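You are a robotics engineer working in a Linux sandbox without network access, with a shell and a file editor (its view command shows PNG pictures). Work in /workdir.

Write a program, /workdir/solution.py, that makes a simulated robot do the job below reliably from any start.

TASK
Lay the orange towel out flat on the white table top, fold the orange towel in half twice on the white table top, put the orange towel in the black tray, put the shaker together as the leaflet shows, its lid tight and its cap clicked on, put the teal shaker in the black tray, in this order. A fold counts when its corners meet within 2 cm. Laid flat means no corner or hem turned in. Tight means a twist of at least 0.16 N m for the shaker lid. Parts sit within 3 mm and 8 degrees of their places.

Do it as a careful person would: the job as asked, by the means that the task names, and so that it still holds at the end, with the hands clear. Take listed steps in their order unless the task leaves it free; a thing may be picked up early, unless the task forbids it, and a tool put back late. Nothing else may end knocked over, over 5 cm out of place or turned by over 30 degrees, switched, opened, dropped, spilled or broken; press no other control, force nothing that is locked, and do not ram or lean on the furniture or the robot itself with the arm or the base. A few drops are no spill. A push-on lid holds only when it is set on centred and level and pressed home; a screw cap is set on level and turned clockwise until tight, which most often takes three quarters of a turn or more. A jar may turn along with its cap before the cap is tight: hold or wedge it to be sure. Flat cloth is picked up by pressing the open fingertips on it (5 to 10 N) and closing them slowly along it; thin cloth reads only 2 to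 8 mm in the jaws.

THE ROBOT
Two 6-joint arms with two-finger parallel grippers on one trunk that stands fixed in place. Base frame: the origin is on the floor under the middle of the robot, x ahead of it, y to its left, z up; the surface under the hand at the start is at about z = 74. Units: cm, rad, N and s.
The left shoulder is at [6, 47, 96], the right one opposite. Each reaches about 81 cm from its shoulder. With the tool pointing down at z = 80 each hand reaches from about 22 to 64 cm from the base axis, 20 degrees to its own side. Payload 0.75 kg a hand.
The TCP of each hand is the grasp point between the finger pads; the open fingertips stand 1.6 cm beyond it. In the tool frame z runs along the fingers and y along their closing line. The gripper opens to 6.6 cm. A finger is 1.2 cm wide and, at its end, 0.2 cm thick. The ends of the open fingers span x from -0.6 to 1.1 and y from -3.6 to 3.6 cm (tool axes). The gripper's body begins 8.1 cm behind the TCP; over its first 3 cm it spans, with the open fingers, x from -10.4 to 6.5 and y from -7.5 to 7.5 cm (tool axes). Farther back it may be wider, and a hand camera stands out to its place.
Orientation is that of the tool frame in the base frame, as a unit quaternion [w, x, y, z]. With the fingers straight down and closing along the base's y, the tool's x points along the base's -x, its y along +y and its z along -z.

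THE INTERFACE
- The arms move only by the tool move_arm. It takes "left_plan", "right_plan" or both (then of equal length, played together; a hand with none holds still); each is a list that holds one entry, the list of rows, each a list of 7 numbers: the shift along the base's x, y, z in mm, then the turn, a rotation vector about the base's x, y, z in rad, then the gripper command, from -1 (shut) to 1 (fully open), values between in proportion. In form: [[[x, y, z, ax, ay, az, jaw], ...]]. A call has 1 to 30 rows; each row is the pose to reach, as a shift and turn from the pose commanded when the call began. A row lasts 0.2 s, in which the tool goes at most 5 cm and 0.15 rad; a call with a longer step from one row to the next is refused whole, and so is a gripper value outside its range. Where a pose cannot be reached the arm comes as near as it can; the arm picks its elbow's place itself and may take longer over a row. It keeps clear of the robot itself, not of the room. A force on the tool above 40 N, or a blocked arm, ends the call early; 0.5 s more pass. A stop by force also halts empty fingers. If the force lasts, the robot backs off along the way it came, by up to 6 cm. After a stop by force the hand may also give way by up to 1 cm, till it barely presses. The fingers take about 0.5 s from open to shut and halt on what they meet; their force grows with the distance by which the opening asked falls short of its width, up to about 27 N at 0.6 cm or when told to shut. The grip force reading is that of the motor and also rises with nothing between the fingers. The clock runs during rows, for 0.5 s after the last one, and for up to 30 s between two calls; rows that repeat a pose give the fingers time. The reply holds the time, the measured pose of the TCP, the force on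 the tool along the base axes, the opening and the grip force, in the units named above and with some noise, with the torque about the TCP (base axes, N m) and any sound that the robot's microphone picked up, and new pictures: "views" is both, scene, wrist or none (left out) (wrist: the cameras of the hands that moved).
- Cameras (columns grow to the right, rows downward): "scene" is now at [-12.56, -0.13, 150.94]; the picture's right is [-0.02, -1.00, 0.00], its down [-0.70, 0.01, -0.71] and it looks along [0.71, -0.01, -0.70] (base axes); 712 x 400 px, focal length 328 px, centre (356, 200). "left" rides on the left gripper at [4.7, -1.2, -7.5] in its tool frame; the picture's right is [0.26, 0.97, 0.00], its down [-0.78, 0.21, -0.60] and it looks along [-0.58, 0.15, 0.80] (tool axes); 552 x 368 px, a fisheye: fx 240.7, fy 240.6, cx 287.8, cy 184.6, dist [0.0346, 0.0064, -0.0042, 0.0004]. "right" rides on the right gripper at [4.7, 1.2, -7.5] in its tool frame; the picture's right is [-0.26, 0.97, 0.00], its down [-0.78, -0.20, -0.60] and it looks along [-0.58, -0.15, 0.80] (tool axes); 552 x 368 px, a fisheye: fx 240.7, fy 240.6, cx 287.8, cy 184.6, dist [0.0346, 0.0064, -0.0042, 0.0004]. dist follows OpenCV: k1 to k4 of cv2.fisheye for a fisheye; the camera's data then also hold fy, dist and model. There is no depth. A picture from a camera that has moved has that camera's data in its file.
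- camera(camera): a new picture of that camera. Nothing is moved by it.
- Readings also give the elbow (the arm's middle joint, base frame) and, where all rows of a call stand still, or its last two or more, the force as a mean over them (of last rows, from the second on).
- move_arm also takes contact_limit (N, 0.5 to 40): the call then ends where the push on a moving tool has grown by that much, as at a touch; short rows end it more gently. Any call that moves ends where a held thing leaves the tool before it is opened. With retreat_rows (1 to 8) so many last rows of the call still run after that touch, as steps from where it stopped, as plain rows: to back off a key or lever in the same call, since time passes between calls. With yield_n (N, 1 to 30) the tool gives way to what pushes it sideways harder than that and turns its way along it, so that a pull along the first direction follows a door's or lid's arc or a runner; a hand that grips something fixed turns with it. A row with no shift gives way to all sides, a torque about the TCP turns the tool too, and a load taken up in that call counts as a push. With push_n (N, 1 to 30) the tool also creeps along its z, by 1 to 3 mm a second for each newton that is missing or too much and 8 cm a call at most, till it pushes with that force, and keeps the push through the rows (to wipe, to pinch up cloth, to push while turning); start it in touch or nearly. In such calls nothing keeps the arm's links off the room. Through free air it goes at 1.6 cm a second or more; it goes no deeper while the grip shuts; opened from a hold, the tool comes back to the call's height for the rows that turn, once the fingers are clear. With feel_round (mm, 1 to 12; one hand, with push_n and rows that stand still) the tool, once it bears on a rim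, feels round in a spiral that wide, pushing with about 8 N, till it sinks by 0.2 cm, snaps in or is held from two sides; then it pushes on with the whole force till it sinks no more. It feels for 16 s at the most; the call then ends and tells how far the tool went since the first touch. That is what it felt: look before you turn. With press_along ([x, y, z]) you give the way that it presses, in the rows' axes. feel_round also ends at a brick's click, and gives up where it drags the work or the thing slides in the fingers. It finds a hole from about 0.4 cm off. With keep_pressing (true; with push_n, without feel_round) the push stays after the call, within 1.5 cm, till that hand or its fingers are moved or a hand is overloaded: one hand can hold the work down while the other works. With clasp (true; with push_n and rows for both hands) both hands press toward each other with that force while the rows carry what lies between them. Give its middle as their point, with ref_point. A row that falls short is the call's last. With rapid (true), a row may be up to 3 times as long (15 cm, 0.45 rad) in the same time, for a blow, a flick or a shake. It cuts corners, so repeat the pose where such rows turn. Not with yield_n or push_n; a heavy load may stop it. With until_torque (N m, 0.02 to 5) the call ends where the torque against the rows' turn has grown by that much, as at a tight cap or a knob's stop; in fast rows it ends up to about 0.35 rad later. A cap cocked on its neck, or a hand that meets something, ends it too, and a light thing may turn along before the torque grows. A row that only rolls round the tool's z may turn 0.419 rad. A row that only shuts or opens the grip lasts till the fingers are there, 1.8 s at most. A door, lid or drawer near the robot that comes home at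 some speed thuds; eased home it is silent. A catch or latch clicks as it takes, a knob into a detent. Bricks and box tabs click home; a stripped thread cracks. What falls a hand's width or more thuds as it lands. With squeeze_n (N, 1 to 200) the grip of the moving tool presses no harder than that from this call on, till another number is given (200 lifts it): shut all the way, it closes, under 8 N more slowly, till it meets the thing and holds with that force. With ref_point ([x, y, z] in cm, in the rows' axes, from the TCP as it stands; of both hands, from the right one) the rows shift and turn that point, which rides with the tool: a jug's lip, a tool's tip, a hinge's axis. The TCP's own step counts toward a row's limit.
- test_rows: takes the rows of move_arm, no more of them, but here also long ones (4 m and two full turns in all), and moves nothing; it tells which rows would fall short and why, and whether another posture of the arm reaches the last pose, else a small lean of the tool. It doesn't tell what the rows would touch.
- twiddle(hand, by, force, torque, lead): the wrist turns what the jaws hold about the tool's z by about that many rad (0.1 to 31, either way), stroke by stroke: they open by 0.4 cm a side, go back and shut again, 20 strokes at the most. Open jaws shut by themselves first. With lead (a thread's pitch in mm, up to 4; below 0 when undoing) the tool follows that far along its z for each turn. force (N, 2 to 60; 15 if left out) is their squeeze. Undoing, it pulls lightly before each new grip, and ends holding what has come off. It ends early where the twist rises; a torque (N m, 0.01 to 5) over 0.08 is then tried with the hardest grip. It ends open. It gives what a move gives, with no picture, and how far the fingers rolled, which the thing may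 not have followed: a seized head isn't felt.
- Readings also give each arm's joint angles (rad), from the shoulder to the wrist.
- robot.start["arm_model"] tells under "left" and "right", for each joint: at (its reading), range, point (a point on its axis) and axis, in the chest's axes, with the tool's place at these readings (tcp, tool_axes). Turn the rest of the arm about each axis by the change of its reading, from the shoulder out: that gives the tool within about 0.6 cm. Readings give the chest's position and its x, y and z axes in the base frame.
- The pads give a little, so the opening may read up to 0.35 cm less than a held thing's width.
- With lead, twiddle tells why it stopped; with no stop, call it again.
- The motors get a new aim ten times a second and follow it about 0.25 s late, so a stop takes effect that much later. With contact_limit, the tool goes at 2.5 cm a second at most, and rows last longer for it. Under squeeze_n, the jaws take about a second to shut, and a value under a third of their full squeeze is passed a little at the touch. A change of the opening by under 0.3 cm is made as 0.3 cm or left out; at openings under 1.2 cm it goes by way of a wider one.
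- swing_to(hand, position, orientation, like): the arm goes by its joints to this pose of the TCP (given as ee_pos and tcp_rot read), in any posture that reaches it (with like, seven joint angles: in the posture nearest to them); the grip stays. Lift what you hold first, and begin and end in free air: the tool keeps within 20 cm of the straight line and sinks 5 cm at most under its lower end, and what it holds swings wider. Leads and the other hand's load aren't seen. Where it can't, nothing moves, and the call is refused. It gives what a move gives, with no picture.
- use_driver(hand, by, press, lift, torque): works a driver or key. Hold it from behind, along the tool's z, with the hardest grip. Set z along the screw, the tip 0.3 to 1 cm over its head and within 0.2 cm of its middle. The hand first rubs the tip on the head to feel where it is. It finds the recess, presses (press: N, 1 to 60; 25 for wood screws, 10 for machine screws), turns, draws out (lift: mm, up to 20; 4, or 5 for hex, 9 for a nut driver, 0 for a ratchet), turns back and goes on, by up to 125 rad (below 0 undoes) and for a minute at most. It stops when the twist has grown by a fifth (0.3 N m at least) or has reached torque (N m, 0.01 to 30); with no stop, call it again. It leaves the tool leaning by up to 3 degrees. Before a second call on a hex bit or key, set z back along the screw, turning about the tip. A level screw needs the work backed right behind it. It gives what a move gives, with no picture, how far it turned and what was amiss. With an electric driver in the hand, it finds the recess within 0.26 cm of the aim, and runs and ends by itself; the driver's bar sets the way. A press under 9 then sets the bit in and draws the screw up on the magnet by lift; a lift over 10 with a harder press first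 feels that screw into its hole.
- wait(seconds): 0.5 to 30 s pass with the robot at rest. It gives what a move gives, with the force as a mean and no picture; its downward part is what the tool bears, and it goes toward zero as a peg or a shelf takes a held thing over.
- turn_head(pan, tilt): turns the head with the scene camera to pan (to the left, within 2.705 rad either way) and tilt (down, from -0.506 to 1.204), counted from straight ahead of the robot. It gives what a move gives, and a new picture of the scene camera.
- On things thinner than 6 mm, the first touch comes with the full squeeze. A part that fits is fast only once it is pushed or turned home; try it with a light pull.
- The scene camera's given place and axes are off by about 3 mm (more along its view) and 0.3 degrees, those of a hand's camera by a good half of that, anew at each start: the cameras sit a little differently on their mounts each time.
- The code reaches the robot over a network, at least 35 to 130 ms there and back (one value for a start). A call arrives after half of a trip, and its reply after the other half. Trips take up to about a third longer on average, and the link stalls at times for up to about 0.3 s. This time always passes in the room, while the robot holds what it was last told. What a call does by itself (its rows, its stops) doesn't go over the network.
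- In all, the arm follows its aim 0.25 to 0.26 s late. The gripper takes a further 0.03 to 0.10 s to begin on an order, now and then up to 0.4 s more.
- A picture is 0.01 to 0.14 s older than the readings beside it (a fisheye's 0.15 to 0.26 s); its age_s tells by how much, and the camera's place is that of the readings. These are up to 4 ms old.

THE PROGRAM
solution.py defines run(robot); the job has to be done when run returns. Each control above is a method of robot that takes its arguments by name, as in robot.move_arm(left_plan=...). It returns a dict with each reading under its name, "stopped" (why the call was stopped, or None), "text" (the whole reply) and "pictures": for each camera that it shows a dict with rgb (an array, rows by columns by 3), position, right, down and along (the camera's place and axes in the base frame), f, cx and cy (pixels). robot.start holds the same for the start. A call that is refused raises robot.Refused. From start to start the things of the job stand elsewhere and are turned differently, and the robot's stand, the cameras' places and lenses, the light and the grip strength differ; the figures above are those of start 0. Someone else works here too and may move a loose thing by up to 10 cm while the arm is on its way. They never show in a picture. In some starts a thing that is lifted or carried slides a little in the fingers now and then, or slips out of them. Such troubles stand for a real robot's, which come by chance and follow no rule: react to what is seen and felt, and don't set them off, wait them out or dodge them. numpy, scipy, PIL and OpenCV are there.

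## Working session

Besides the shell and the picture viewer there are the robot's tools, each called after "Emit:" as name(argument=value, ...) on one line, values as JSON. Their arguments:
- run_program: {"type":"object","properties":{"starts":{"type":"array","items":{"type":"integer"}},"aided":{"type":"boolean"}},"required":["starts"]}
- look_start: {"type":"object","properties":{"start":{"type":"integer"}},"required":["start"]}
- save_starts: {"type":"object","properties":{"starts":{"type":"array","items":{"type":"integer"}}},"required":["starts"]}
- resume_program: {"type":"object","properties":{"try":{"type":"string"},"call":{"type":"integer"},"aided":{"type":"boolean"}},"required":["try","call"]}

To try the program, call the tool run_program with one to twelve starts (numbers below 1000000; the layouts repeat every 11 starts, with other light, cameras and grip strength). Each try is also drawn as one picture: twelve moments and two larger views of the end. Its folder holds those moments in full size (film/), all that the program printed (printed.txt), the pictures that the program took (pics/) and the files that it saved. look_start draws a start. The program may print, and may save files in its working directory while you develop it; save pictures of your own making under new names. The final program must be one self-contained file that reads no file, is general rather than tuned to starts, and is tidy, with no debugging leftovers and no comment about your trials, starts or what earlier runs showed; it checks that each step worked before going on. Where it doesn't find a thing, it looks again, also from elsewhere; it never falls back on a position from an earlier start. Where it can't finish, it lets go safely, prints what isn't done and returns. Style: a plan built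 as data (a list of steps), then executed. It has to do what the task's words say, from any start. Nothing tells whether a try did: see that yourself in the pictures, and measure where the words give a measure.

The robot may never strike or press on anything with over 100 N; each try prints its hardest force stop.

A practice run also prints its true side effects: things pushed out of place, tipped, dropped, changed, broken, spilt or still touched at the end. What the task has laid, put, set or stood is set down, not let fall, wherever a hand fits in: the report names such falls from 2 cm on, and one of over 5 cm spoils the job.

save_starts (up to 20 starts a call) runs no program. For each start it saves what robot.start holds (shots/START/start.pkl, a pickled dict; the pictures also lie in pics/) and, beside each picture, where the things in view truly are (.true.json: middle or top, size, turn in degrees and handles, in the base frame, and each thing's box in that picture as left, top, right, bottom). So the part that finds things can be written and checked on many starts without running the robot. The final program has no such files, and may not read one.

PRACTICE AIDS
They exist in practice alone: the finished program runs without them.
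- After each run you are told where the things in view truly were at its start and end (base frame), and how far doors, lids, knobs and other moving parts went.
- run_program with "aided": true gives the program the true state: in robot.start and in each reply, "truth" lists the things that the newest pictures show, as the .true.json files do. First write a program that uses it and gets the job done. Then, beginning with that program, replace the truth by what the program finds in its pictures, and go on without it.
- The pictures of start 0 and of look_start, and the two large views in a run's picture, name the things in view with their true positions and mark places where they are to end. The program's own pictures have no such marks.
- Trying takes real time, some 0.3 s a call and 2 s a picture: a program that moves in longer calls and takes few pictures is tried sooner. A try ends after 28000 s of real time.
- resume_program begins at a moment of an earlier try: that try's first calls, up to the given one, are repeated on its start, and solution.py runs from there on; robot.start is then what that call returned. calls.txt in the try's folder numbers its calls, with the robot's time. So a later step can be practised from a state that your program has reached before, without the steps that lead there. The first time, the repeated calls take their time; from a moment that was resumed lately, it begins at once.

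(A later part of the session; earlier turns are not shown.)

```bash
cd /workdir; python3 tmp/q.py 053 | cut -c1-170; cat tmp/det.py | head -40; cat tmp/det2.py; cat dev/x16.py | tail -20; grep -n "def resume_auto" -A22 dev/harness.py
```

```text
== 053_start22 VARIANT 12.0<CHECK make_room True c67 t104> sides [14.7 , 27.14, 17.35, 25.78] <[76] move_arm STOPPED: stopped in row 7 (right hand): the held thing l> 
  P [0.43] 
  P [0.39] 
     before_op c117 B(-10.1 -17.5 z1.7) C-D(-17.0 13.5 z0.8) [ 57.04 -21.08  76.6 ] lean 0 
  P [0.39] 
     before_op c143 B(-21.3 -0.1 z2.3) C-D(26.6 -1.2 z0.3) [32.63 16.6  75.55] [ 32.62 -21.94  75.47] lean 1 1 <CHECK spread False c151 t276 open 0.88> sides [25.58, 44.4
  P [0.39] 
  P [0.39] 
     before_op c198 B(18.5 13.5 z2.5) C-D(12.6 -16.1 z14.6) [56.9  15.68 76.71] lean 2 
  P [0.35] 
     before_op c226 B(28.1 0.6 z0.3) C-D(-28.4 0.7 z2.1) [31.34 18.   74.54] [ 31.41 -23.71  75.18] lean 0 1 sides [28.58, 44.7 , 28.45, 42.84] <CHECK spread False c234 t
  P [0.31, 0.23] 
     before_op c259 B(27.0 1.8 z0.3) C-D(28.2 0.7 z0.3) [32.44 17.86 75.35] [ 32.35 -23.44  75.11] lean 26 26 sides [29.29, 44.13, 28.67, 44.37] <CHECK spread True c267 t
  P [0.35, 0.27] l9.5:0.6 r9.5:4.3 l8.9:-0.7 r12.9:0.4 
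     before_op c288 B(4.7 0.3 z2.0) C-D(1.0 2.6 z2.0) [36.59 19.19 75.79] [ 32.56 -20.92  75.68] lean 28 28 sides [14.49, 45.02, 14.6 , 44.15] 
     fold_leng c296 B(0.8 0.1 z1.8) C-D(-0.5 1.3 z1.2)  <CHECK fold_lengthwise True c296 t551 gaps [0.81 1.39]> <[321] move_arm STOPPED: stopped in row 6 (right hand): th
  P [(2, [37.3, -19.5], 18.0, 0, 4.8, 0.51)] 
     pinch_up  c324 B(0.9 -0.2 z1.7) C-D(-1.3 1.2 z4.7)  r17.4:6.3 r19.0:-0.4 r19.0:-0.3 
     before_op c334 A[31.5  2.   0.3] B(0.7 0.0 z1.2) C(0.6 -0.1 z2.9) D(1.4 -1.3 z4.7) [38.39 -0.34 76.48] lean 5 sides [15.01, 21.77, 16.03, 22.65] 
     fold_cros c341 A[31.5  2.   0.3] B(0.5 0.0 z1.0) C(0.2 0.4 z1.8) D(0.3 -0.7 z2.1)  <CHECK fold_crosswise True c341 t630 gaps [0.45 0.5  0.5  0.73 0.76 1.1> 
  P [(3, [39.1, -16.9], 20.0, 0, 5.0, 0.86)] 
     pinch_up  c361 A[31.4  1.2  0.3] B(0.5 0.0 z1.1) C(0.1 0.1 z1.7) D(0.2 -1.0 z2.1)  
     before_op c366 A[ 42.9 -45.4   0.7] B(0.1 0.3 z1.5) C(-0.2 0.2 z2.1) D(0.8 -0.6 z2.4) [ 62.66 -44.73  77.03] lean 4 
     trailed   c370 A[ 42.9 -45.4   0.7] B(0.1 0.3 z1.5) C(-0.2 0.2 z2.1) D(0.8 -0.6 z2.4)  
     stow_towe c382 A[ 37.7 -46.4   0.7] B(0.1 0.3 z1.5) C(-0.3 0.2 z2.1) D(0.7 -0.6 z2.4)  <CHECK stow_towel True c382 t711 gaps [0.32 0.36 0.41 0.92 1.08 1.28]> <CHECK 
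== 053_start23 VARIANT 16.0<CHECK make_room True c78 t119> sides [21.92, 27.47, 21.61, 31.7 ] 
  P [0.59] 
  P [0.4] 
     before_op c125 B(17.6 12.4 z3.8) C-D(-12.6 16.3 z0.7) [56.32 15.19 76.6 ] lean 3 
  P [0.4] 
     before_op c153 B(28.8 2.6 z0.4) C-D(-3.1 -24.3 z2.6) [31.48 17.73 75.85] [ 31.84 -23.57  75.55] lean 1 2 <CHECK spread False c161 t298 open 0.58> sides [28.82,  3.99
  P [0.37] <[184] move_arm STOPPED: stopped in row 6 (right hand): the held thing > <[185] move_arm STOPPED: stopped in row 3 (right hand): the held thing > 
  P [0.22] 
     before_op c210 B(12.4 14.1 z14.2) C-D(-17.5 10.5 z0.3) [ 56.5  -21.24  76.45] lean 0 
  P [0.43] 
     before_op c238 B(-28.6 -0.5 z1.5) C-D(28.0 -0.8 z0.3) [30.84 17.86 75.06] [ 31.06 -23.54  75.18] lean 0 1 sides [28.94, 44.88, 27.46, 42.18] <CHECK spread False c246
  P [0.47, 0.47] 
     before_op c270 B(-26.9 -0.5 z1.4) C-D(-27.7 0.9 z2.7) [32.25 18.31 75.03] [ 30.69 -24.79  74.89] lean 26 24 sides [29.58, 44.64, 29.59, 44.2 ] <CHECK spread True c27
  P [0.34, 0.28] l9.5:3.5 r9.5:4.0 l12.2:-2.1 r12.7:-1.9 
     before_op c299 B(3.1 0.9 z2.5) C-D(1.0 1.5 z2.1) [31.43 21.37 76.16] [ 31.1  -19.48  75.72] lean 28 28 sides [15.22, 44.66, 15.65, 44.13] 
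     fold_leng c307 B(-4.7 0.0 z0.5) C-D(-3.1 1.6 z0.3)  <CHECK fold_lengthwise False c307 t592 gaps [3.49 4.7 ]> sides [15.29, 45.01, 15.77, 44.17] <trouble: a corner of
  P [0.62] 
  P [0.5] 
  P [0.34] 
     before_op c411 B(12.4 15.9 z14.4) C-D(-19.6 13.4 z0.5) [ 56.32 -21.33  76.59] lean 0 
  P [0.37] 
     before_op c439 B(-28.7 -1.3 z1.5) C-D(28.4 -0.6 z0.3) [31.21 17.65 75.29] [ 31.25 -23.56  75.58] lean 1 1 sides [28.62, 44.71, 28.2 , 43.57] <CHECK spread True c447 
  P [0.19, 0.28] l9.5:3.6 r9.5:4.2 l12.2:1.8 r12.9:0.5 l13.4:1.5 r12.9:0.5 l13.4:1.2 r12.9:0.5 l13.4:1.2 r12.9:0.3 
     before_op c477 B(1.5 0.2 z2.2) C-D(-0.2 1.6 z2.8) [26.54 18.78 75.42] [ 31.92 -21.61  75.48] lean 7 28 sides [13.91, 44.39, 14.66, 45.27] 
     fold_leng c485 B(0.1 0.6 z0.8) C-D(-1.2 1.4 z1.0)  <CHECK fold_lengthwise True c485 t931 gaps [0.61 1.84]> 
  P [(2, [40.6, -18.7], 18.0, 0, 4.8, 0.43)] 
     pinch_up  c522 B(0.2 0.9 z0.8) C-D(-1.2 0.0 z3.3)  r17.4:6.6 r19.3:1.0 r19.3:0.2 
     before_op c532 A[31.9 -0.3  0.3] B(0.3 1.0 z1.0) C(-0.2 2.1 z3.4) D(1.3 0.9 z4.3) [38.18 -0.56 76.51] lean 6 sides [14.06, 22.38, 15.49, 23.66] 
     fold_cros c539 A[31.8 -0.3  0.3] B(0.4 1.1 z0.7) C(-0.9 2.4 z0.9) D(-0.1 1.7 z1.7)  <CHECK fold_crosswise False c539 t1041 gaps [0.78 1.06 1.17 1.7  1.84 2> 
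  P [(3, [41.4, -17.3], 20.0, 0, 5.0, 0.81)] 
     pinch_up  c559 A[31.9 -1.9  0.3] B(0.3 1.1 z0.7) C(-1.0 2.4 z0.8) D(-0.2 1.6 z1.7)  
     before_op c564 A[ 46.1 -50.9   0.7] B(-1.0 0.5 z1.2) C(-2.5 -0.6 z1.4) D(-1.5 -0.3 z2.2) [ 61.5  -41.    76.93] lean 8 
     trailed   c568 A[ 46.6 -50.9   0.7] B(-1.0 0.4 z1.2) C(-2.5 -0.7 z1.4) D(-1.5 -0.4 z2.2)  
     stow_towe c580 A[ 40.5 -49.6   0.8] B(-1.1 0.5 z1.2) C(-2.6 -0.7 z1.4) D(-1.6 -0.3 z2.2)  <CHECK stow_towel True c580 t1133 gaps [0.94 1.08 1.21 1.63 1.92 2.69]> <CH
== 053_start24 VARIANT 12.0<CHECK make_room True c61 t95> sides [20.76, 25.98, 14.46, 30.91] <[70] move_arm STOPPED: stopped in row 8 (right hand): the held thing l> 
  P [0.66] 
  P [0.35] 
     before_op c111 B(-12.3 -17.2 z0.6) C-D(17.9 -13.1 z4.1) [ 56.47 -21.36  76.65] lean 0 
  P [0.38] 
     before_op c138 B(-23.3 -1.3 z2.3) C-D(27.9 0.0 z0.3) [31.67 16.77 75.13] [ 31.71 -23.06  75.4 ] lean 1 1 <CHECK spread False c146 t273 open 0.86> 
  P [0.38, 0.38] 
     before_op c169 B(-25.7 -1.0 z1.3) C-D(-26.2 -0.4 z2.2) [31.6  17.76 75.44] [ 31.62 -23.96  74.79] lean 26 24 sides [28.87, 44.4 , 28.35, 43.87] <CHECK spread True c1
  P [0.24, 0.45] l9.5:4.3 r9.5:2.2 l12.9:-0.4 r10.7:-0.2 
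     before_op c198 B(1.5 1.1 z2.2) C-D(2.4 1.4 z3.3) [29.49 17.79 75.89] [ 32.58 -22.46  75.66] lean 22 28 sides [14.57, 44.68, 14.35, 44.6 ] 
     fold_leng c206 B(0.6 0.8 z1.0) C-D(0.0 0.6 z1.6)  <CHECK fold_lengthwise True c206 t384 gaps [0.6 1. ]> <[241] move_arm STOPPED: stopped in row 5 (right hand): the f
  P [(2, [37.4, -20.5], 18.0, 0, 4.8, 0.49)] 
     pinch_up  c244 B(0.6 0.6 z1.1) C-D(1.8 1.4 z7.2)  r17.4:6.3 r19.0:1.4 r19.0:0.4 
     before_op c254 A[28.  -5.2  1. ] B(0.5 0.6 z1.1) C(3.2 1.6 z2.0) D(3.8 -2.3 z5.6) [34.83 -5.75 76.47] lean 17 sides [15.32, 21.44, 14.28, 23.59] 
     fold_cros c261 A[28. -5.  1.] B(0.6 0.6 z1.1) C(2.7 1.6 z0.9) D(2.3 -0.7 z5.6)  <CHECK fold_crosswise False c261 t492 gaps [0.85 2.14 2.33 2.33 2.4  3.> 
  P [(3, [36.9, -22.8], 20.0, 0, 5.0, 0.8)] 
     pinch_up  c279 A[28.1 -6.3  0.9] B(0.5 0.6 z1.1) C(2.6 1.6 z0.9) D(2.2 -0.8 z5.6)  
     before_op c284 A[ 47.1 -50.5   1.2] B(0.4 0.1 z1.7) C(-0.4 2.7 z1.4) D(2.2 0.3 z5.5) [ 66.01 -45.37  76.81] lean 5 
     trailed   c288 A[ 46.7 -50.6   1.2] B(0.4 0.1 z1.7) C(-0.4 2.6 z1.3) D(2.1 0.3 z5.4)  
     stow_towe c300 A[ 42.2 -51.9   1.1] B(0.4 0.2 z1.6) C(-0.5 2.7 z1.4) D(2.0 0.7 z5.2)  <CHECK stow_towel True c300 t570 gaps [0.45 1.68 2.12 2.66 2.75 3.2 ]> <CHECK s
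== 053_start25 VARIANT 16.0<CHECK make_room True c97 t137> <CHECK stand_bottle True c147 t219> <CHECK ball True c213 t315> <CHECK ring True c295 t416> <CHECK strainer Fal
  P [0.7] <trouble: a corner of the towel cannot be got at> 
     before_op c374 B(-2.9 -4.7 z0.3) C-D(18.4 -12.8 z3.1) [35.87  1.   77.22] lean 0 sides [15.93, 21.03, 17.43, 22.08] 
  P [1.0] 
  P [0.38] 
  P [0.6] 
     before_op c449 B(12.4 17.9 z14.4) C-D(-20.1 10.1 z0.4) [ 56.75 -17.48  76.6 ] lean 2 
  P [0.42] 
     before_op c476 B(-27.9 1.9 z2.3) C-D(28.8 1.6 z0.5) [31.48 21.55 75.01] [ 31.66 -19.7   74.88] lean 1 0 <CHECK spread False c484 t795 open 0.89> <[494] move_arm STOP
  P [0.3, 0.33] 
     before_op c509 B(26.6 -3.2 z0.3) C-D(28.2 4.1 z0.5) [31.44 22.63 75.45] [ 31.54 -20.46  75.22] lean 26 25 <CHECK spread False c517 t858 open 0.88> 
  P [0.57] <trouble: a corner of the towel cannot be got at> 
     before_op c537 B(-9.6 16.6 z4.5) C-D(18.7 -8.9 z1.1) [35.81  1.1  77.39] lean 0 sides [20.08, 27.91, 20.54, 20.15] 
  P [0.65] 
  P [0.38] 
     before_op c586 B(-8.9 -23.3 z2.5) C-D(19.2 -9.8 z0.3) [ 56.88 -18.13  76.54] lean 2 
  P [0.5] 
     before_op c613 B(-28.2 3.1 z2.5) C-D(27.9 0.6 z0.3) [31.45 21.6  75.22] [ 31.57 -19.84  74.75] lean 1 0 <CHECK spread False c621 t1082 open 0.88> <[631] move_arm STO
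  P [0.55, 0.33] 
     before_op c647 B(27.0 -2.3 z0.5) C-D(28.3 3.4 z0.3) [31.52 22.45 74.71] [ 31.49 -20.55  75.41] lean 25 26 <CHECK spread False c655 t1146 open 0.89> <[665] move_arm S
  P [0.35, 0.25] 
     before_op c679 B(26.7 -2.8 z0.4) C-D(28.2 2.0 z0.3) [31.99 22.02 75.07] [ 31.72 -19.77  74.99] lean 25 25 <CHECK spread False c687 t1208 open 0.89> 
== 053_start26 VARIANT 12.0<CHECK make_room True c103 t162> <CHECK stand_bottle True c154 t243> <CHECK ball True c211 t333> <CHECK ring True c250 t390> <CHECK strainer Tr
  P [0.65] 
  P [0.36] 
     before_op c659 B(-9.7 -15.4 z0.4) C-D(-16.8 13.6 z0.8) [ 56.58 -16.95  76.45] lean 2 
  P [0.4] 
     before_op c686 B(-26.7 -1.8 z1.5) C-D(27.8 -0.2 z0.3) [32.1  21.43 75.54] [ 32.   -18.41  75.16] lean 1 1 sides [28.41, 44.18, 28.44, 43.1 ] <CHECK spread False c694
  P [0.4, 0.29] 
     before_op c718 B(28.5 -0.6 z0.3) C-D(28.0 -0.7 z0.6) [32.05 22.28 74.98] [ 32.05 -19.68  74.78] lean 25 25 sides [29.45, 43.85, 28.95, 44.11] <CHECK spread True c726
  P [0.5, 0.29] l9.5:3.7 r9.5:4.5 l12.3:-1.9 r12.9:-0.2 
     before_op c747 B(3.3 0.4 z2.3) C-D(0.8 0.1 z2.2) [32.27 24.86 76.09] [ 33.02 -15.88  75.77] lean 28 28 sides [16.33, 44.07, 14.2 , 43.56] 
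     fold_leng c755 B(-4.5 -1.0 z0.6) C-D(0.3 -0.1 z1.2)  <CHECK fold_lengthwise False c755 t1212 gaps [0.32 4.61]> 
== 053_start27 VARIANT 16.0<[18] move_arm STOPPED: stopped in row 11 (left hand): the held thing l> <trouble: the ring slipped from the fingers> <CHECK make_room True c71
  P [0.66] 
  P [0.45] 
     before_op c119 B(-17.1 -13.5 z0.4) C-D(11.3 -16.2 z15.5) [55.88 15.33 76.77] lean 3 
  P [0.26] 
     before_op c145 B(28.6 4.4 z0.5) C-D(-7.1 -25.7 z3.2) [31.97 16.47 75.34] [ 32.07 -22.32  75.6 ] lean 1 1 <CHECK spread False c153 t281 open 0.55> sides [28.47, 43.11
  P [0.45] 
  P [0.44] 
     before_op c200 B(-15.1 -10.4 z0.3) C-D(-0.8 5.1 z0.3) [55.96 15.59 76.59] lean 2 
  P [0.39] 
     before_op c230 B(25.4 -5.3 z0.3) C-D(-17.3 6.4 z0.3) [30.33 19.4  75.27] [ 29.93 -25.6   75.31] lean 2 1 sides [26.05, 44.12, 18.5 , 44.1 ] <CHECK spread False c238 
  P [0.0, 0.45] <[258] move_arm STOPPED: stopped in row 4 (left hand): the held thing l> 
  P [0.0] <[266] move_arm STOPPED: stopped in row 4 (left hand): the force on the> <[267] move_arm STOPPED: stopped in row 4 (left hand): the force on the> 
  P [0.38] 
     before_op c283 B(25.5 -9.3 z0.3) C-D(16.0 -11.5 z0.3) [30.98 19.53 74.46] [ 30.45 -25.75  75.23] lean 25 25 <CHECK spread False c291 t550 open 0.8> 
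  P [0.82, 0.42] 
     before_op c314 B(-24.4 -1.8 z0.6) C-D(-28.5 -0.6 z2.4) [32.07 17.72 75.15] [ 30.83 -23.97  75.05] lean 26 25 sides [28.53, 44.24, 29.37, 43.87] <CHECK spread True c3
  P [0.38, 0.44] l9.5:3.9 r9.5:-0.0 l12.5:-0.3 r8.8:-2.0 
     before_op c343 B(1.6 0.5 z1.9) C-D(5.9 1.6 z2.0) [30.59 18.34 75.64] [ 36.8  -22.75  75.69] lean 28 28 sides [15.11, 44.29, 14.91, 44.4 ] 
     fold_leng c351 B(0.0 0.8 z1.0) C-D(-3.3 1.8 z0.7)  <CHECK fold_lengthwise True c351 t663 gaps [0.8  3.76]> sides [15.2 , 44.57, 15.02, 44.6 ] 
  P [0.27, 0.25] 
     before_op c393 B(-27.4 -0.9 z1.9) C-D(28.4 1.6 z0.3) [30.9  18.44 74.56] [ 30.5  -24.43  75.06] lean 25 25 sides [28.95, 44.21, 28.25, 43.52] <CHECK spread True c401
  P [0.31, 0.3] l9.5:1.3 r9.5:4.2 l9.7:-0.3 r12.9:-0.9 
     before_op c422 B(3.5 0.3 z1.6) C-D(0.9 1.6 z2.2) [34.08 18.46 75.49] [ 30.52 -21.98  75.71] lean 28 28 sides [13.74, 43.96, 14.02, 44.91] 
     fold_leng c430 B(-0.2 1.5 z1.6) C-D(-0.3 1.3 z1.2)  <CHECK fold_lengthwise True c430 t809 gaps [1.33 1.51]> <[455] move_arm STOPPED: stopped in row 3 (right hand): t
  P [(2, [35.6, -20.4], 18.0, 0, 4.8, 0.68)] 
     pinch_up  c458 B(-0.1 1.3 z1.7) C-D(-0.2 0.3 z5.3)  r17.4:6.5 r19.2:0.4 r19.2:0.5 
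     before_op c468 A[29.8 -3.8  0.3] B(0.0 1.3 z1.8) C(1.3 1.8 z4.0) D(2.9 -1.2 z4.8) [35.8  -4.74 76.57] lean 17 sides [14.08, 21.46, 14.57, 23.58] 
     fold_cros c475 A[29.8 -3.6  0.3] B(-0.2 1.4 z1.5) C(0.8 2.5 z1.3) D(1.1 0.5 z3.0)  <CHECK fold_crosswise False c475 t890 gaps [1.21 1.41 1.49 1.58 2.02 2.> 
  P [(3, [36.1, -22.2], 20.0, 0, 5.0, 0.92)] 
     pinch_up  c493 A[29.8 -4.4  0.3] B(-0.3 1.3 z1.6) C(0.7 2.5 z1.3) D(1.1 0.4 z2.8)  
     before_op c498 A[ 45.6 -51.    0.7] B(-0.6 -0.3 z1.7) C(-1.3 0.3 z1.8) D(0.2 0.6 z3.1) [ 62.92 -42.63  76.55] lean 2 
     trailed   c502 A[ 45.6 -51.    0.7] B(-0.6 -0.3 z1.7) C(-1.3 0.3 z1.8) D(0.2 0.6 z3.1)  
     stow_towe c514 A[ 41.4 -52.4   0.7] B(-0.6 -0.3 z1.8) C(-1.5 0.4 z1.8) D(0.2 0.7 z3.1)  <CHECK stow_towel True c514 t975 gaps [0.67 0.73 1.14 1.28 1.55 1.73]> <CHECK
== 053_start28 VARIANT 12.0<CHECK make_room True c67 t103> <CHECK stand_bottle True c96 t148> <CHECK ball True c147 t229> <CHECK ring True c185 t282> <CHECK strainer True
  P [0.68] 
  P [0.3] 
     before_op c418 B(13.1 17.4 z14.7) C-D(18.0 -9.0 z4.7) [ 56.27 -20.59  76.6 ] lean 0 
  P [0.38] 
     before_op c445 B(-29.2 1.3 z1.9) C-D(27.9 -2.1 z0.3) [30.53 18.56 75.05] [ 30.43 -23.35  75.12] lean 0 0 sides [28.3 , 44.15, 28.65, 42.52] <CHECK spread False c453 
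  P [0.3, 0.41] 
     before_op c477 B(26.9 0.0 z0.3) C-D(26.3 -0.4 z0.5) [31.6  18.49 74.57] [ 31.69 -23.12  75.07] lean 25 25 sides [28.61, 44.  , 28.92, 43.8 ] <CHECK spread True c485 
  P [0.35, 0.27] l9.5:3.0 r9.5:3.9 l11.5:0.1 r12.5:-0.2 
     before_op c506 B(3.0 1.2 z2.4) C-D(1.1 0.7 z2.0) [30.84 21.76 76.05] [ 31.59 -19.15  75.73] lean 28 28 sides [13.97, 44.3 , 14.26, 44.88] 
     fold_leng c514 B(-0.1 1.6 z1.0) C-D(-0.1 0.9 z1.1)  <CHECK fold_lengthwise True c514 t876 gaps [0.91 1.6 ]> 
  P [(2, [37.8, -17.0], 18.0, 0, 4.8, 0.46)] 
     pinch_up  c551 B(-0.1 1.4 z1.0) C-D(-1.4 1.3 z4.8)  r17.4:5.7 r18.4:0.4 r18.4:0.5 
     before_op c561 A[30.6  0.1  0.3] B(-0.1 1.4 z1.0) C(1.1 0.7 z3.3) D(1.3 -0.2 z3.5) [37.29 -0.98 76.15] lean 9 sides [14.67, 21.68, 15.5 , 22.92] 
     fold_cros c568 A[30.2  1.6  0.3] B(-0.1 1.4 z1.3) C(0.5 1.3 z1.7) D(0.9 0.1 z2.6)  <CHECK fold_crosswise True c568 t986 gaps [0.61 0.91 1.26 1.39 1.4  1.6> sides [14
  P [0.62] 
  P [0.51] 
  P [0.35] 
  P [0.81] <trouble: no opposite corners of the towel came to hand> 
     before_op c656 B(-0.9 -3.8 z0.8) C-D(1.4 -1.0 z0.7) [35.57 -1.84 76.84] lean 0 
== 053_start29 VARIANT 16.0<CHECK make_room True c64 t97> sides [15.49, 27.19, 16.22, 25.77] 
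  P [0.65] 
  P [0.49] 
     before_op c112 B(10.8 11.3 z13.9) C-D(15.7 -16.6 z4.3) [ 55.91 -21.69  76.6 ] lean 0 
< truncated lines 171-172 >
...35, 29.  , 40.08] <CHECK spread False c147
  P [0.14, 0.28] 
     before_op c171 B(-28.4 0.0 z2.3) C-D(-28.7 1.5 z2.0) [30.48 18.27 75.48] [ 30.65 -24.34  75.3 ] lean 23 25 sides [28.46, 44.22, 28.76, 43.28] <CHECK spread True c179
  P [0.34, 0.16] l9.5:3.8 r9.5:3.9 l12.4:1.2 r12.6:-0.4 l13.4:-0.2 r12.6:-0.3 
     before_op c203 B(1.5 0.3 z1.7) C-D(1.5 2.3 z2.4) [28.38 19.42 75.53] [ 32.09 -20.8   75.64] lean 13 28 sides [13.69, 44.3 , 14.31, 44.46] 
     fold_leng c211 B(0.4 0.6 z0.8) C-D(-0.5 1.4 z1.8)  <CHECK fold_lengthwise True c211 t394 gaps [0.72 1.49]> 
  P [(2, [37.7, -19.2], 18.0, 0, 4.8, 0.63)] 
     pinch_up  c248 B(0.4 0.6 z0.9) C-D(-0.7 0.4 z4.5)  r17.4:5.9 r18.6:0.3 r18.6:0.5 
     before_op c258 A[30.1 -0.3  0.3] B(0.3 0.5 z1.0) C(0.0 0.5 z2.5) D(1.0 -1.0 z4.7) [35.96 -1.64 76.57] lean 12 sides [14.11, 21.92, 14.82, 22.63] 
     fold_cros c265 A[30.1 -0.3  0.3] B(0.3 0.6 z0.9) C(-0.8 0.4 z1.8) D(-0.1 -0.5 z2.6)  <CHECK fold_crosswise True c265 t500 gaps [0.51 0.67 0.89 1.12 1.14 1.1> 
  P [(3, [37.5, -19.4], 20.0, 0, 5.0, 0.95)] 
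     pinch_up  c285 A[30.1 -1.5  0.3] B(0.3 0.6 z0.9) C(-0.9 0.3 z1.7) D(-0.3 -0.7 z2.4)  
     before_op c290 A[ 35.4 -48.5   0.7] B(0.0 0.3 z1.3) C(-0.5 -0.6 z2.0) D(1.0 -0.9 z2.7) [ 55.48 -44.87  76.89] lean 20 
     trailed   c294 A[ 35.4 -48.5   0.7] B(0.0 0.3 z1.3) C(-0.5 -0.6 z2.0) D(1.0 -0.9 z2.7)  
     stow_towe c306 A[ 31.8 -48.4   0.7] B(-0.1 0.3 z1.3) C(-0.6 -0.6 z2.0) D(1.0 -0.8 z2.7)  <CHECK stow_towel True c306 t581 gaps [0.32 0.85 1.03 1.28 1.56 1.61]> <CHEC
== 053_start30 VARIANT 12.0<CHECK make_room True c90 t134> sides [23.59, 32.69, 11.25, 25.88] 
  P [0.65] 
  P [0.61] 
     before_op c138 B(-13.7 -15.5 z0.6) C-D(17.4 -13.3 z4.1) [ 56.35 -17.16  76.57] lean 0 
  P [0.54] 
     before_op c165 B(-23.9 -0.8 z3.6) C-D(28.0 -1.9 z0.3) [31.29 21.29 75.49] [ 31.01 -19.12  75.07] lean 1 0 sides [28.92, 44.21, 28.08, 40.31] <CHECK spread False c173
  P [0.29, 0.36] 
     before_op c197 B(-28.7 1.3 z1.4) C-D(-28.6 0.5 z2.5) [31.63 22.58 74.39] [ 30.83 -20.38  74.99] lean 25 25 sides [29.21, 44.35, 29.19, 42.89] <CHECK spread False c20
  P [0.27, 0.29] 
     before_op c228 B(27.1 0.0 z0.5) C-D(27.3 -0.3 z0.4) [31.71 21.76 75.32] [ 31.67 -19.69  75.26] lean 25 26 sides [29.  , 44.19, 29.04, 42.81] <CHECK spread False c236
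  P [0.34, 0.36] 
     before_op c260 B(26.6 0.4 z0.5) C-D(28.6 0.9 z0.4) [31.26 21.97 74.81] [ 31.27 -19.82  75.04] lean 25 25 sides [28.4 , 43.95, 29.32, 44.  ] <CHECK spread True c268 t
  P [0.45, 0.29] l9.5:2.5 r9.5:3.4 l11.0:-0.3 r12.0:-0.1 
     before_op c289 B(2.1 1.1 z3.0) C-D(1.9 2.7 z3.1) [31.88 23.75 76.2 ] [ 32.97 -16.79  75.79] lean 28 28 sides [14.02, 43.61, 14.63, 44.29] 
     fold_leng c297 B(0.1 0.4 z1.1) C-D(0.0 1.3 z1.0)  <CHECK fold_lengthwise True c297 t565 gaps [0.41 1.3 ]> <[304] move_arm STOPPED: stopped in row 8 (left hand): the 
  P [(2, [36.4, -15.5], 18.0, 0, 4.8, 0.68)] 
     pinch_up  c325 B(0.2 0.2 z0.9) C-D(0.0 2.2 z7.4)  r17.4:5.9 r18.6:1.5 r18.6:1.1 
     before_op c335 A[28.4  3.1  0.3] B(0.1 0.2 z0.9) C(0.9 -1.5 z5.5) D(1.1 -2.8 z4.0) [33.87  0.76 76.07] lean 9 sides [14.67, 21.43, 14.19, 23.38] 
     fold_cros c342 A[28.5  3.1  0.3] B(0.0 0.2 z0.9) C(0.0 1.0 z1.7) D(0.5 -2.0 z2.9)  <CHECK fold_crosswise True c342 t649 gaps [0.2  0.8  1.   2.06 2.26 3.0> 
  P [(3, [36.2, -16.0], 20.0, 0, 5.0, 0.84)] 
     pinch_up  c362 A[28.4  2.1  0.3] B(0.1 0.2 z0.9) C(-0.1 0.6 z1.6) D(0.4 -2.3 z2.9)  
     before_op c367 A[ 37.5 -45.7   0.7] B(0.9 -0.2 z1.2) C(0.6 -0.4 z1.9) D(3.2 -0.3 z3.0) [ 56.14 -36.26  77.13] lean 20 
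     trailed   c371 A[ 37.6 -45.7   0.7] B(0.8 -0.2 z1.2) C(0.5 -0.4 z1.9) D(3.1 -0.3 z3.0)  
     stow_towe c383 A[ 32.8 -46.9   0.7] B(0.9 -0.2 z1.2) C(0.6 -0.4 z1.9) D(3.2 -0.4 z2.9)  <CHECK stow_towel True c383 t731 gaps [0.36 0.72 0.92 2.31 2.6  3.22]> <CHECK
== 053_start31 VARIANT 16.0<CHECK make_room True c84 t129> <CHECK stand_bottle True c145 t219> <CHECK ball True c214 t322> <CHECK ring True c260 t386> <CHECK strainer Fal
  P [0.65] <trouble: a corner of the towel cannot be got at> 
     before_op c342 B(-7.8 -23.1 z0.3) C-D(17.1 -5.8 z0.4) [35.17 -3.44 76.24] lean 1 sides [19.1 , 23.4 , 21.31, 27.74] 
  P [0.19] <trouble: a corner of the towel cannot be got at> 
     before_op c366 B(1.1 10.3 z0.5) C-D(-1.0 0.7 z0.3) [35.1  -3.09 77.03] lean 0 sides [21.22, 16.77, 22.56, 14.25] <[378] move_arm STOPPED: stopped in row 6 (right han
  P [0.82] 
  P [0.31] <[409] move_arm STOPPED: stopped in row 18 (left hand): the held thing > <trouble: the towel slipped from the fingers> sides [17.66,  9.34, 17.22,  9.68] 
  P [0.55] 
  P [0.7] <trouble: a corner of the towel cannot be got at> 
     before_op c460 B(-4.4 -9.7 z0.8) C-D(-1.3 -7.1 z4.3) [35.49 -3.13 77.14] lean 0 sides [16.57, 20.9 , 23.32, 22.46] 
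  P [0.65] 
  P [0.36] <[515] move_arm STOPPED: stopped in row 4 (right hand): the force on th> <[517] move_arm STOPPED: stopped in row 5 (right hand): the held thing > 
  P [0.07] 
  P [0.24] <trouble: a corner of the towel cannot be got at> 
     before_op c552 B(-1.1 -25.2 z1.0) C-D(-4.1 -0.9 z0.3) [35.25 -3.23 76.81] lean 0 sides [15.9 , 20.03, 16.93, 20.04] 
  P [0.53] <trouble: a corner of the towel cannot be got at> 
     before_op c578 B(9.3 -12.9 z3.6) C-D(-6.8 -14.9 z4.2) [35.07 -3.28 76.87] lean 0 sides [13.34, 18.06, 13.41, 23.45] 
  P [0.43] <[607] move_arm STOPPED: stopped in row 4 (left hand): the held thing l> 
  P [0.0] 
  P [0.26] 
  P [0.34] 
     before_op c667 B(3.7 17.3 z0.4) C-D(-10.0 21.1 z0.3) [56.46 15.79 76.53] lean 3 
  P [0.36] <trouble: the hands do not hold a long hem> 
     before_op c688 B(6.4 23.7 z0.8) C-D(-2.0 -25.4 z4.5) [35.55  9.04 77.28] [ 35.17 -14.9   77.28] lean 0 0 
== 053_start32 VARIANT 12.0<CHECK make_room True c102 t150> sides [15.2 , 27.28, 15.95, 26.  ] 
  P [0.53] 
  P [0.3] 
     before_op c150 B(-12.7 -16.2 z0.4) C-D(19.7 -10.9 z4.2) [ 56.   -20.39  76.77] lean 0 
  P [0.59] 
     before_op c177 B(-27.0 -0.2 z2.2) C-D(27.5 -0.4 z0.3) [30.17 19.1  74.74] [ 30.38 -22.97  75.16] lean 0 0 sides [27.82, 44.57, 28.24, 42.9 ] <CHECK spread False c185
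  P [0.26, 0.33] 
     before_op c208 B(27.1 0.4 z0.3) C-D(28.6 0.6 z0.3) [31.12 18.88 75.26] [ 30.97 -22.81  74.66] lean 25 24 sides [28.86, 44.2 , 29.28, 43.49] <CHECK spread True c216 t
  P [0.43, 0.3] l9.5:3.9 r9.5:4.0 l12.5:-1.9 r12.7:-0.1 
     before_op c237 B(1.8 0.3 z1.6) C-D(1.0 0.7 z2.0) [30.3  22.53 75.59] [ 32.37 -18.48  75.7 ] lean 27 28 sides [14.13, 44.74, 14.33, 44.64] 
     fold_leng c245 B(-1.7 0.0 z1.9) C-D(0.1 0.7 z1.0)  <CHECK fold_lengthwise True c245 t428 gaps [0.71 1.7 ]> 
  P [(2, [37.1, -16.0], 18.0, 0, 4.8, 0.63)] 
     pinch_up  c272 B(-1.7 -0.2 z1.9) C-D(-1.4 1.1 z5.6)  r17.4:4.7 r17.4:-0.0 r17.4:0.3 
     before_op c282 A[31.2  1.8  0.3] B(-1.7 -0.1 z2.1) C(0.0 0.1 z2.1) D(0.6 -1.5 z2.4) [36.82 -1.49 76.53] lean 11 sides [15.12, 21.41, 15.4 , 22.71] 
     fold_cros c289 A[31.2  1.8  0.3] B(-2.0 0.0 z1.7) C(-0.4 0.1 z1.5) D(-1.2 -1.6 z1.9)  <CHECK fold_crosswise True c289 t508 gaps [0.41 1.6  1.79 1.88 2.   2. > 
  P [(3, [38.5, -17.6], 20.0, 0, 5.0, 0.79)] 
     pinch_up  c309 A[31.   0.4  0.3] B(-2.0 -0.2 z1.7) C(-0.5 0.0 z1.5) D(-1.4 -2.1 z1.8)  
     before_op c314 A[ 39.4 -43.6   0.7] B(-0.2 -2.2 z2.0) C(0.8 -1.4 z1.8) D(2.2 -3.3 z2.0) [ 59.72 -43.22  77.08] lean 10 
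     trailed   c318 A[ 39.4 -43.6   0.7] B(-0.3 -2.2 z2.0) C(0.8 -1.4 z1.8) D(2.2 -3.3 z2.0)  
     stow_towe c330 A[ 35.7 -44.    0.7] B(-0.3 -2.2 z1.9) C(0.7 -1.4 z1.8) D(2.2 -3.3 z2.0)  <CHECK stow_towel True c330 t587 gaps [1.28 1.57 2.22 2.42 2.73 3.97]> <CHEC
== 053_start33 VARIANT 16.0<CHECK make_room True c65 t105> sides [15.7 , 27.48, 16.13, 26.01] 
  P [0.69] 
  P [0.56] 
     before_op c112 B(17.8 13.9 z3.0) C-D(12.3 -15.6 z15.4) [56.29 15.72 76.79] lean 2 
  P [0.49] 
     before_op c142 B(27.7 0.3 z0.3) C-D(-5.0 -25.1 z1.3) [31.18 19.32 75.17] [ 31.08 -25.    75.48] lean 2 2 <CHECK spread False c150 t291 open 0.6> sides [28.45, 36.59,
  P [0.3] 
  P [0.76] 
     before_op c199 B(10.5 15.2 z13.7) C-D(16.8 -7.0 z1.1) [ 56.52 -21.24  76.62] lean 0 
  P [0.56] 
     before_op c226 B(-26.2 -1.2 z1.8) C-D(28.2 -0.2 z0.3) [30.57 18.17 75.47] [ 30.77 -23.55  75.04] lean 1 0 sides [28.54, 44.66, 27.78, 41.98] <CHECK spread False c234
  P [0.36, 0.36] 
     before_op c257 B(-28.2 0.3 z1.3) C-D(-25.9 1.1 z1.1) [31.41 18.11 75.08] [ 31.4  -23.66  75.31] lean 25 25 sides [29.93, 44.58, 29.08, 44.  ] <CHECK spread True c265
  P [0.26, 0.33] l9.5:2.9 r9.5:5.2 l11.4:-0.2 r12.9:0.1 
     before_op c286 B(2.3 0.3 z3.2) C-D(-0.5 1.1 z3.2) [32.45 18.29 75.8 ] [ 30.81 -22.5   75.89] lean 28 28 sides [14.31, 44.9 , 14.95, 45.02] 
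     fold_leng c294 B(1.3 2.0 z1.0) C-D(-1.6 1.5 z0.9)  <CHECK fold_lengthwise True c294 t579 gaps [2.19 2.39]> <[319] move_arm STOPPED: stopped in row 4 (right hand): th
  P [(2, [34.8, -21.3], 18.0, 3, 4.8, 0.43)] 
     pinch_up  c323 B(1.4 1.9 z1.1) C-D(-1.7 0.0 z4.5)  r17.4:6.0 r18.7:0.1 r18.7:0.4 
     before_op c333 A[27.4  2.1  0.5] B(1.4 1.9 z1.6) C(3.2 1.3 z4.3) D(4.6 -0.1 z4.1) [35.89  0.92 76.42] lean 5 sides [16.79, 21.65, 15.07, 23.14] 
     fold_cros c340 A[27.2  2.   0.5] B(1.3 2.0 z1.0) C(2.6 2.7 z1.4) D(3.9 1.8 z2.0)  <CHECK fold_crosswise False c340 t663 gaps [1.48 1.58 2.39 2.61 3.75 4.> 
  P [(3, [36.1, -16.2], 20.0, 0, 5.0, 0.89)] 
     pinch_up  c360 A[27.2  1.   0.5] B(1.2 2.1 z1.0) C(2.5 2.8 z1.4) D(3.8 1.8 z2.0)  
     before_op c365 A[ 43.6 -48.4   1.1] B(-1.3 1.4 z1.4) C(-1.4 3.0 z1.9) D(0.0 3.4 z2.5) [ 62.68 -44.71  77.01] lean 4 
     trailed   c369 A[ 43.6 -48.4   1.1] B(-1.3 1.4 z1.4) C(-1.5 3.0 z1.9) D(0.0 3.4 z2.5)  
     stow_towe c381 A[ 38.5 -47.9   1.1] B(-1.3 1.4 z1.4) C(-1.4 3.0 z1.8) D(0.0 3.4 z2.4)  <CHECK stow_towel True c381 t746 gaps [1.46 1.6  1.91 2.39 3.31 3.4 ]> <CHECK 
import sys,re; sys.path.insert(0,'dev')
from lib import *
exec(open('dev/stack.py').read())
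JOBS={}
def cases(pat='053*'):
    out=[]
    for f in sorted(glob.glob('runs/%s/v/*close_f?_*_a.pkl'%pat)):
        d=f[:f.index('/v/')]; n=int(f.split('/')[-1][:3]); tag,side=f.split('_')[-3:-1]; k=d[-2:]
        if k not in JOBS: JOBS[k]=ck('048_start%s/ck_calibrate.pkl'%k); JOBS[k].bench.tray=JOBS[k].bench.tray[:2]
        fs=sorted(glob.glob(d+'/v/*.pkl')); sc=[g for g in fs if g<f and re.search('(wise|towel)_scene',g)][-1]
        views={g[-5]:load(g) for g in fs if 0<=int(g.split('/')[-1][:3])-n<4 and '%s_%s'%(tag,side) in g}
        layers=2 if tag=='f1' else 4; floor=0.4*(tag=='f3')
        box=Outline(JOBS[k].bench,load(sc),WORK,floor+0.33*layers).rectangle()
        c=np.array(views['a'].extra['truth']['own_corners'])
        if tag=='f1': c=c[(c[:,1]>c[:,1].mean())==(side=='left')]
        c=c[np.argsort(c[:,2])]
        corner=min(corners_of(box),key=lambda q:norm(q.point[:2]-c.mean(0)[:2]))
        out.append((k+tag+side[0],views,corner,layers,floor,c))
    return out
if __name__=='__main__':
    ims=[]
    for name,views,corner,layers,floor,c in cases():
        if sys.argv[1] not in name: continue
        s=Stack(corner,layers,floor); v=views['a']; im=np.clip(s.seen(v,v.rgb,s.top),0,255).astype(np.uint8)
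        h=s.hems(v); both=np.minimum(*h)
        cl,sh=s.cloth(v,s.top-0.3*layers+0.3)
        for t in s.tips(cl,sh): cv2.circle(im,(int(t[1]),int(t[0])),3,(0,0,255),1)
        cv2.putText(im,name,(3,14),0,0.5,(0,255,0),1)
        ims+=[im,np.clip(np.dstack([h[0],h[1],both])*255/0.03,0,255).astype(np.uint8)]
    save('a.png',mosaic(ims,8))
import sys; sys.path.insert(0,'tmp')
from det import *
ims=[]
for name,views,corner,layers,floor,c in cases():
    if sys.argv[1] not in name: continue
    s=Stack(corner,layers,floor); v=views['a']; im=np.clip(s.seen(v,v.rgb,s.top),0,255).astype(np.uint8)
    cell=lambda p:tuple(int(x) for x in np.unravel_index(np.argmin(np.linalg.norm((s.spots-p)[...,:2],axis=-1)),s.spots.shape[:2])[::-1])
    D=s.top_tip(v); T=s.tips(*s.cloth(v,(s.top+s.floor)/2+0.2))
    cs=[s.cloth(views[k],s.floor+0.05) for k in views]
    hull=np.all([cl|~sh for cl,sh in cs],0); H=s.tips(largest(hull),np.all([sh for _,sh in cs],0))
    P=np.vstack([D,T,H])[:,:2]; g=lambda P:max(norm(a-b) for a in P for b in P)
    print(name,'true %.2f'%g(c[:,:2]),'above %.2f'%g(np.vstack([D,T])[:,:2]),'all %.2f'%g(P),'D err',(D-c[-1])[:2],'A err',min((h-c[0] for h in H),key=lambda e:norm(e[:2]),default=np.zeros(3))[:2])
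    m=np.clip(s.dbg*25,0,255).astype(np.uint8); m=np.dstack([m]*3); m[s.patch[:,0],s.patch[:,1],2]=150; m[hull&~ndimage.binary_erosion(hull)]=(255,0,0)
    for p in c: cv2.drawMarker(im,cell(p),(255,255,255),0,6)
    for t in T: cv2.circle(im,cell(t),3,(0,0,255),1)
    for t in H: cv2.circle(im,cell(t),3,(255,0,255),1)
    cv2.circle(im,cell(D),3,(0,255,0),1); cv2.putText(im,name,(3,14),0,0.5,(0,255,0),1)
    ims+=[im[20:,20:],m[20:,20:]]
save('a.png',mosaic(ims,10))
    while rig.reply.get('time',0)<limit:
        if not flat and not go(2): continue
        flat=False
        if go(3) is None: continue
        attempt(job,lambda j: closeup(j,'f1'))
        if gaps(job)[1]>3.5: continue
        for _ in range(3):
            r=go(4)
            if r is not None or gaps(job)[1]>3.5 or gaps(job)[2]<38: break
        if r is None: continue
        attempt(job,lambda j: closeup(j,'f2'))
        if gaps(job)[5]>6.0: continue
        attempt(job,lambda j: iron(j,up,way),lambda j: closeup(j,'f2i'))
        for _ in range(3):
            r=go(5)
            if r is not None or gaps(job)[5]>6.0: break
        if r is not None: attempt(job,lambda j: closeup(j,'f3')); return True
def main(robot):
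    job=resume_auto(robot); job.bench.tray=job.bench.tray[:2]
    towel_loop(job,robot.start['time']+50,True)
60:def resume_auto(robot, name='spread'):
61-    """Load the checkpoint of the try whose calls.txt has this time."""
62-    import glob
63-    t='%.1f s'%robot.start['time']; found=[]
64-    for path in sorted(glob.glob('/workdir/runs/*/ck_%s.pkl'%name)):
65-        d=os.path.dirname(path)
66-        if not os.path.exists(d+'/calls.txt'): continue
67-        ns=[int(l.split()[0]) for l in open(d+'/calls.txt') if ' %s '%t in l]
68-        if not ns: continue
69-        try: job,n=Unp(open(path,'rb')).load()
70-        except Exception: continue
71-        found.append((sum(norm(a.q-np.array(robot.start[a.side+'_joint angles'])[a.kin.used]) for a in job.rig.arms),path,ns[-1],n,job))
72-    miss,path,n1,n,job=min(found,key=lambda f:f[:2])
73-    job.rig.robot=Spy(robot,n1); job.rig.reply=robot.start; print('resumed',path,n1,n,miss)
74-    if miss>1e-3:
75-        for arm in job.rig.arms: arm.read(robot.start); arm.loosen()
76-    return job
77-FILM=[0]
78-_call=Rig.call
79-def call(s,name,**k):
80-    r=_call(s,name,**k); n=s.robot.n
81-    TR.write('%d %s t%.1f '%(n,name,r['time'])+' '.join('%s tips %s z %s o %.2f F %s'%(a.side[0],a.tips,a.R[:,2],a.opening,r[a.side+'_ft_force']) for a in s.arms)+'\n')
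82-    if FILM[0] and name in('move_arm','twiddle'):
```

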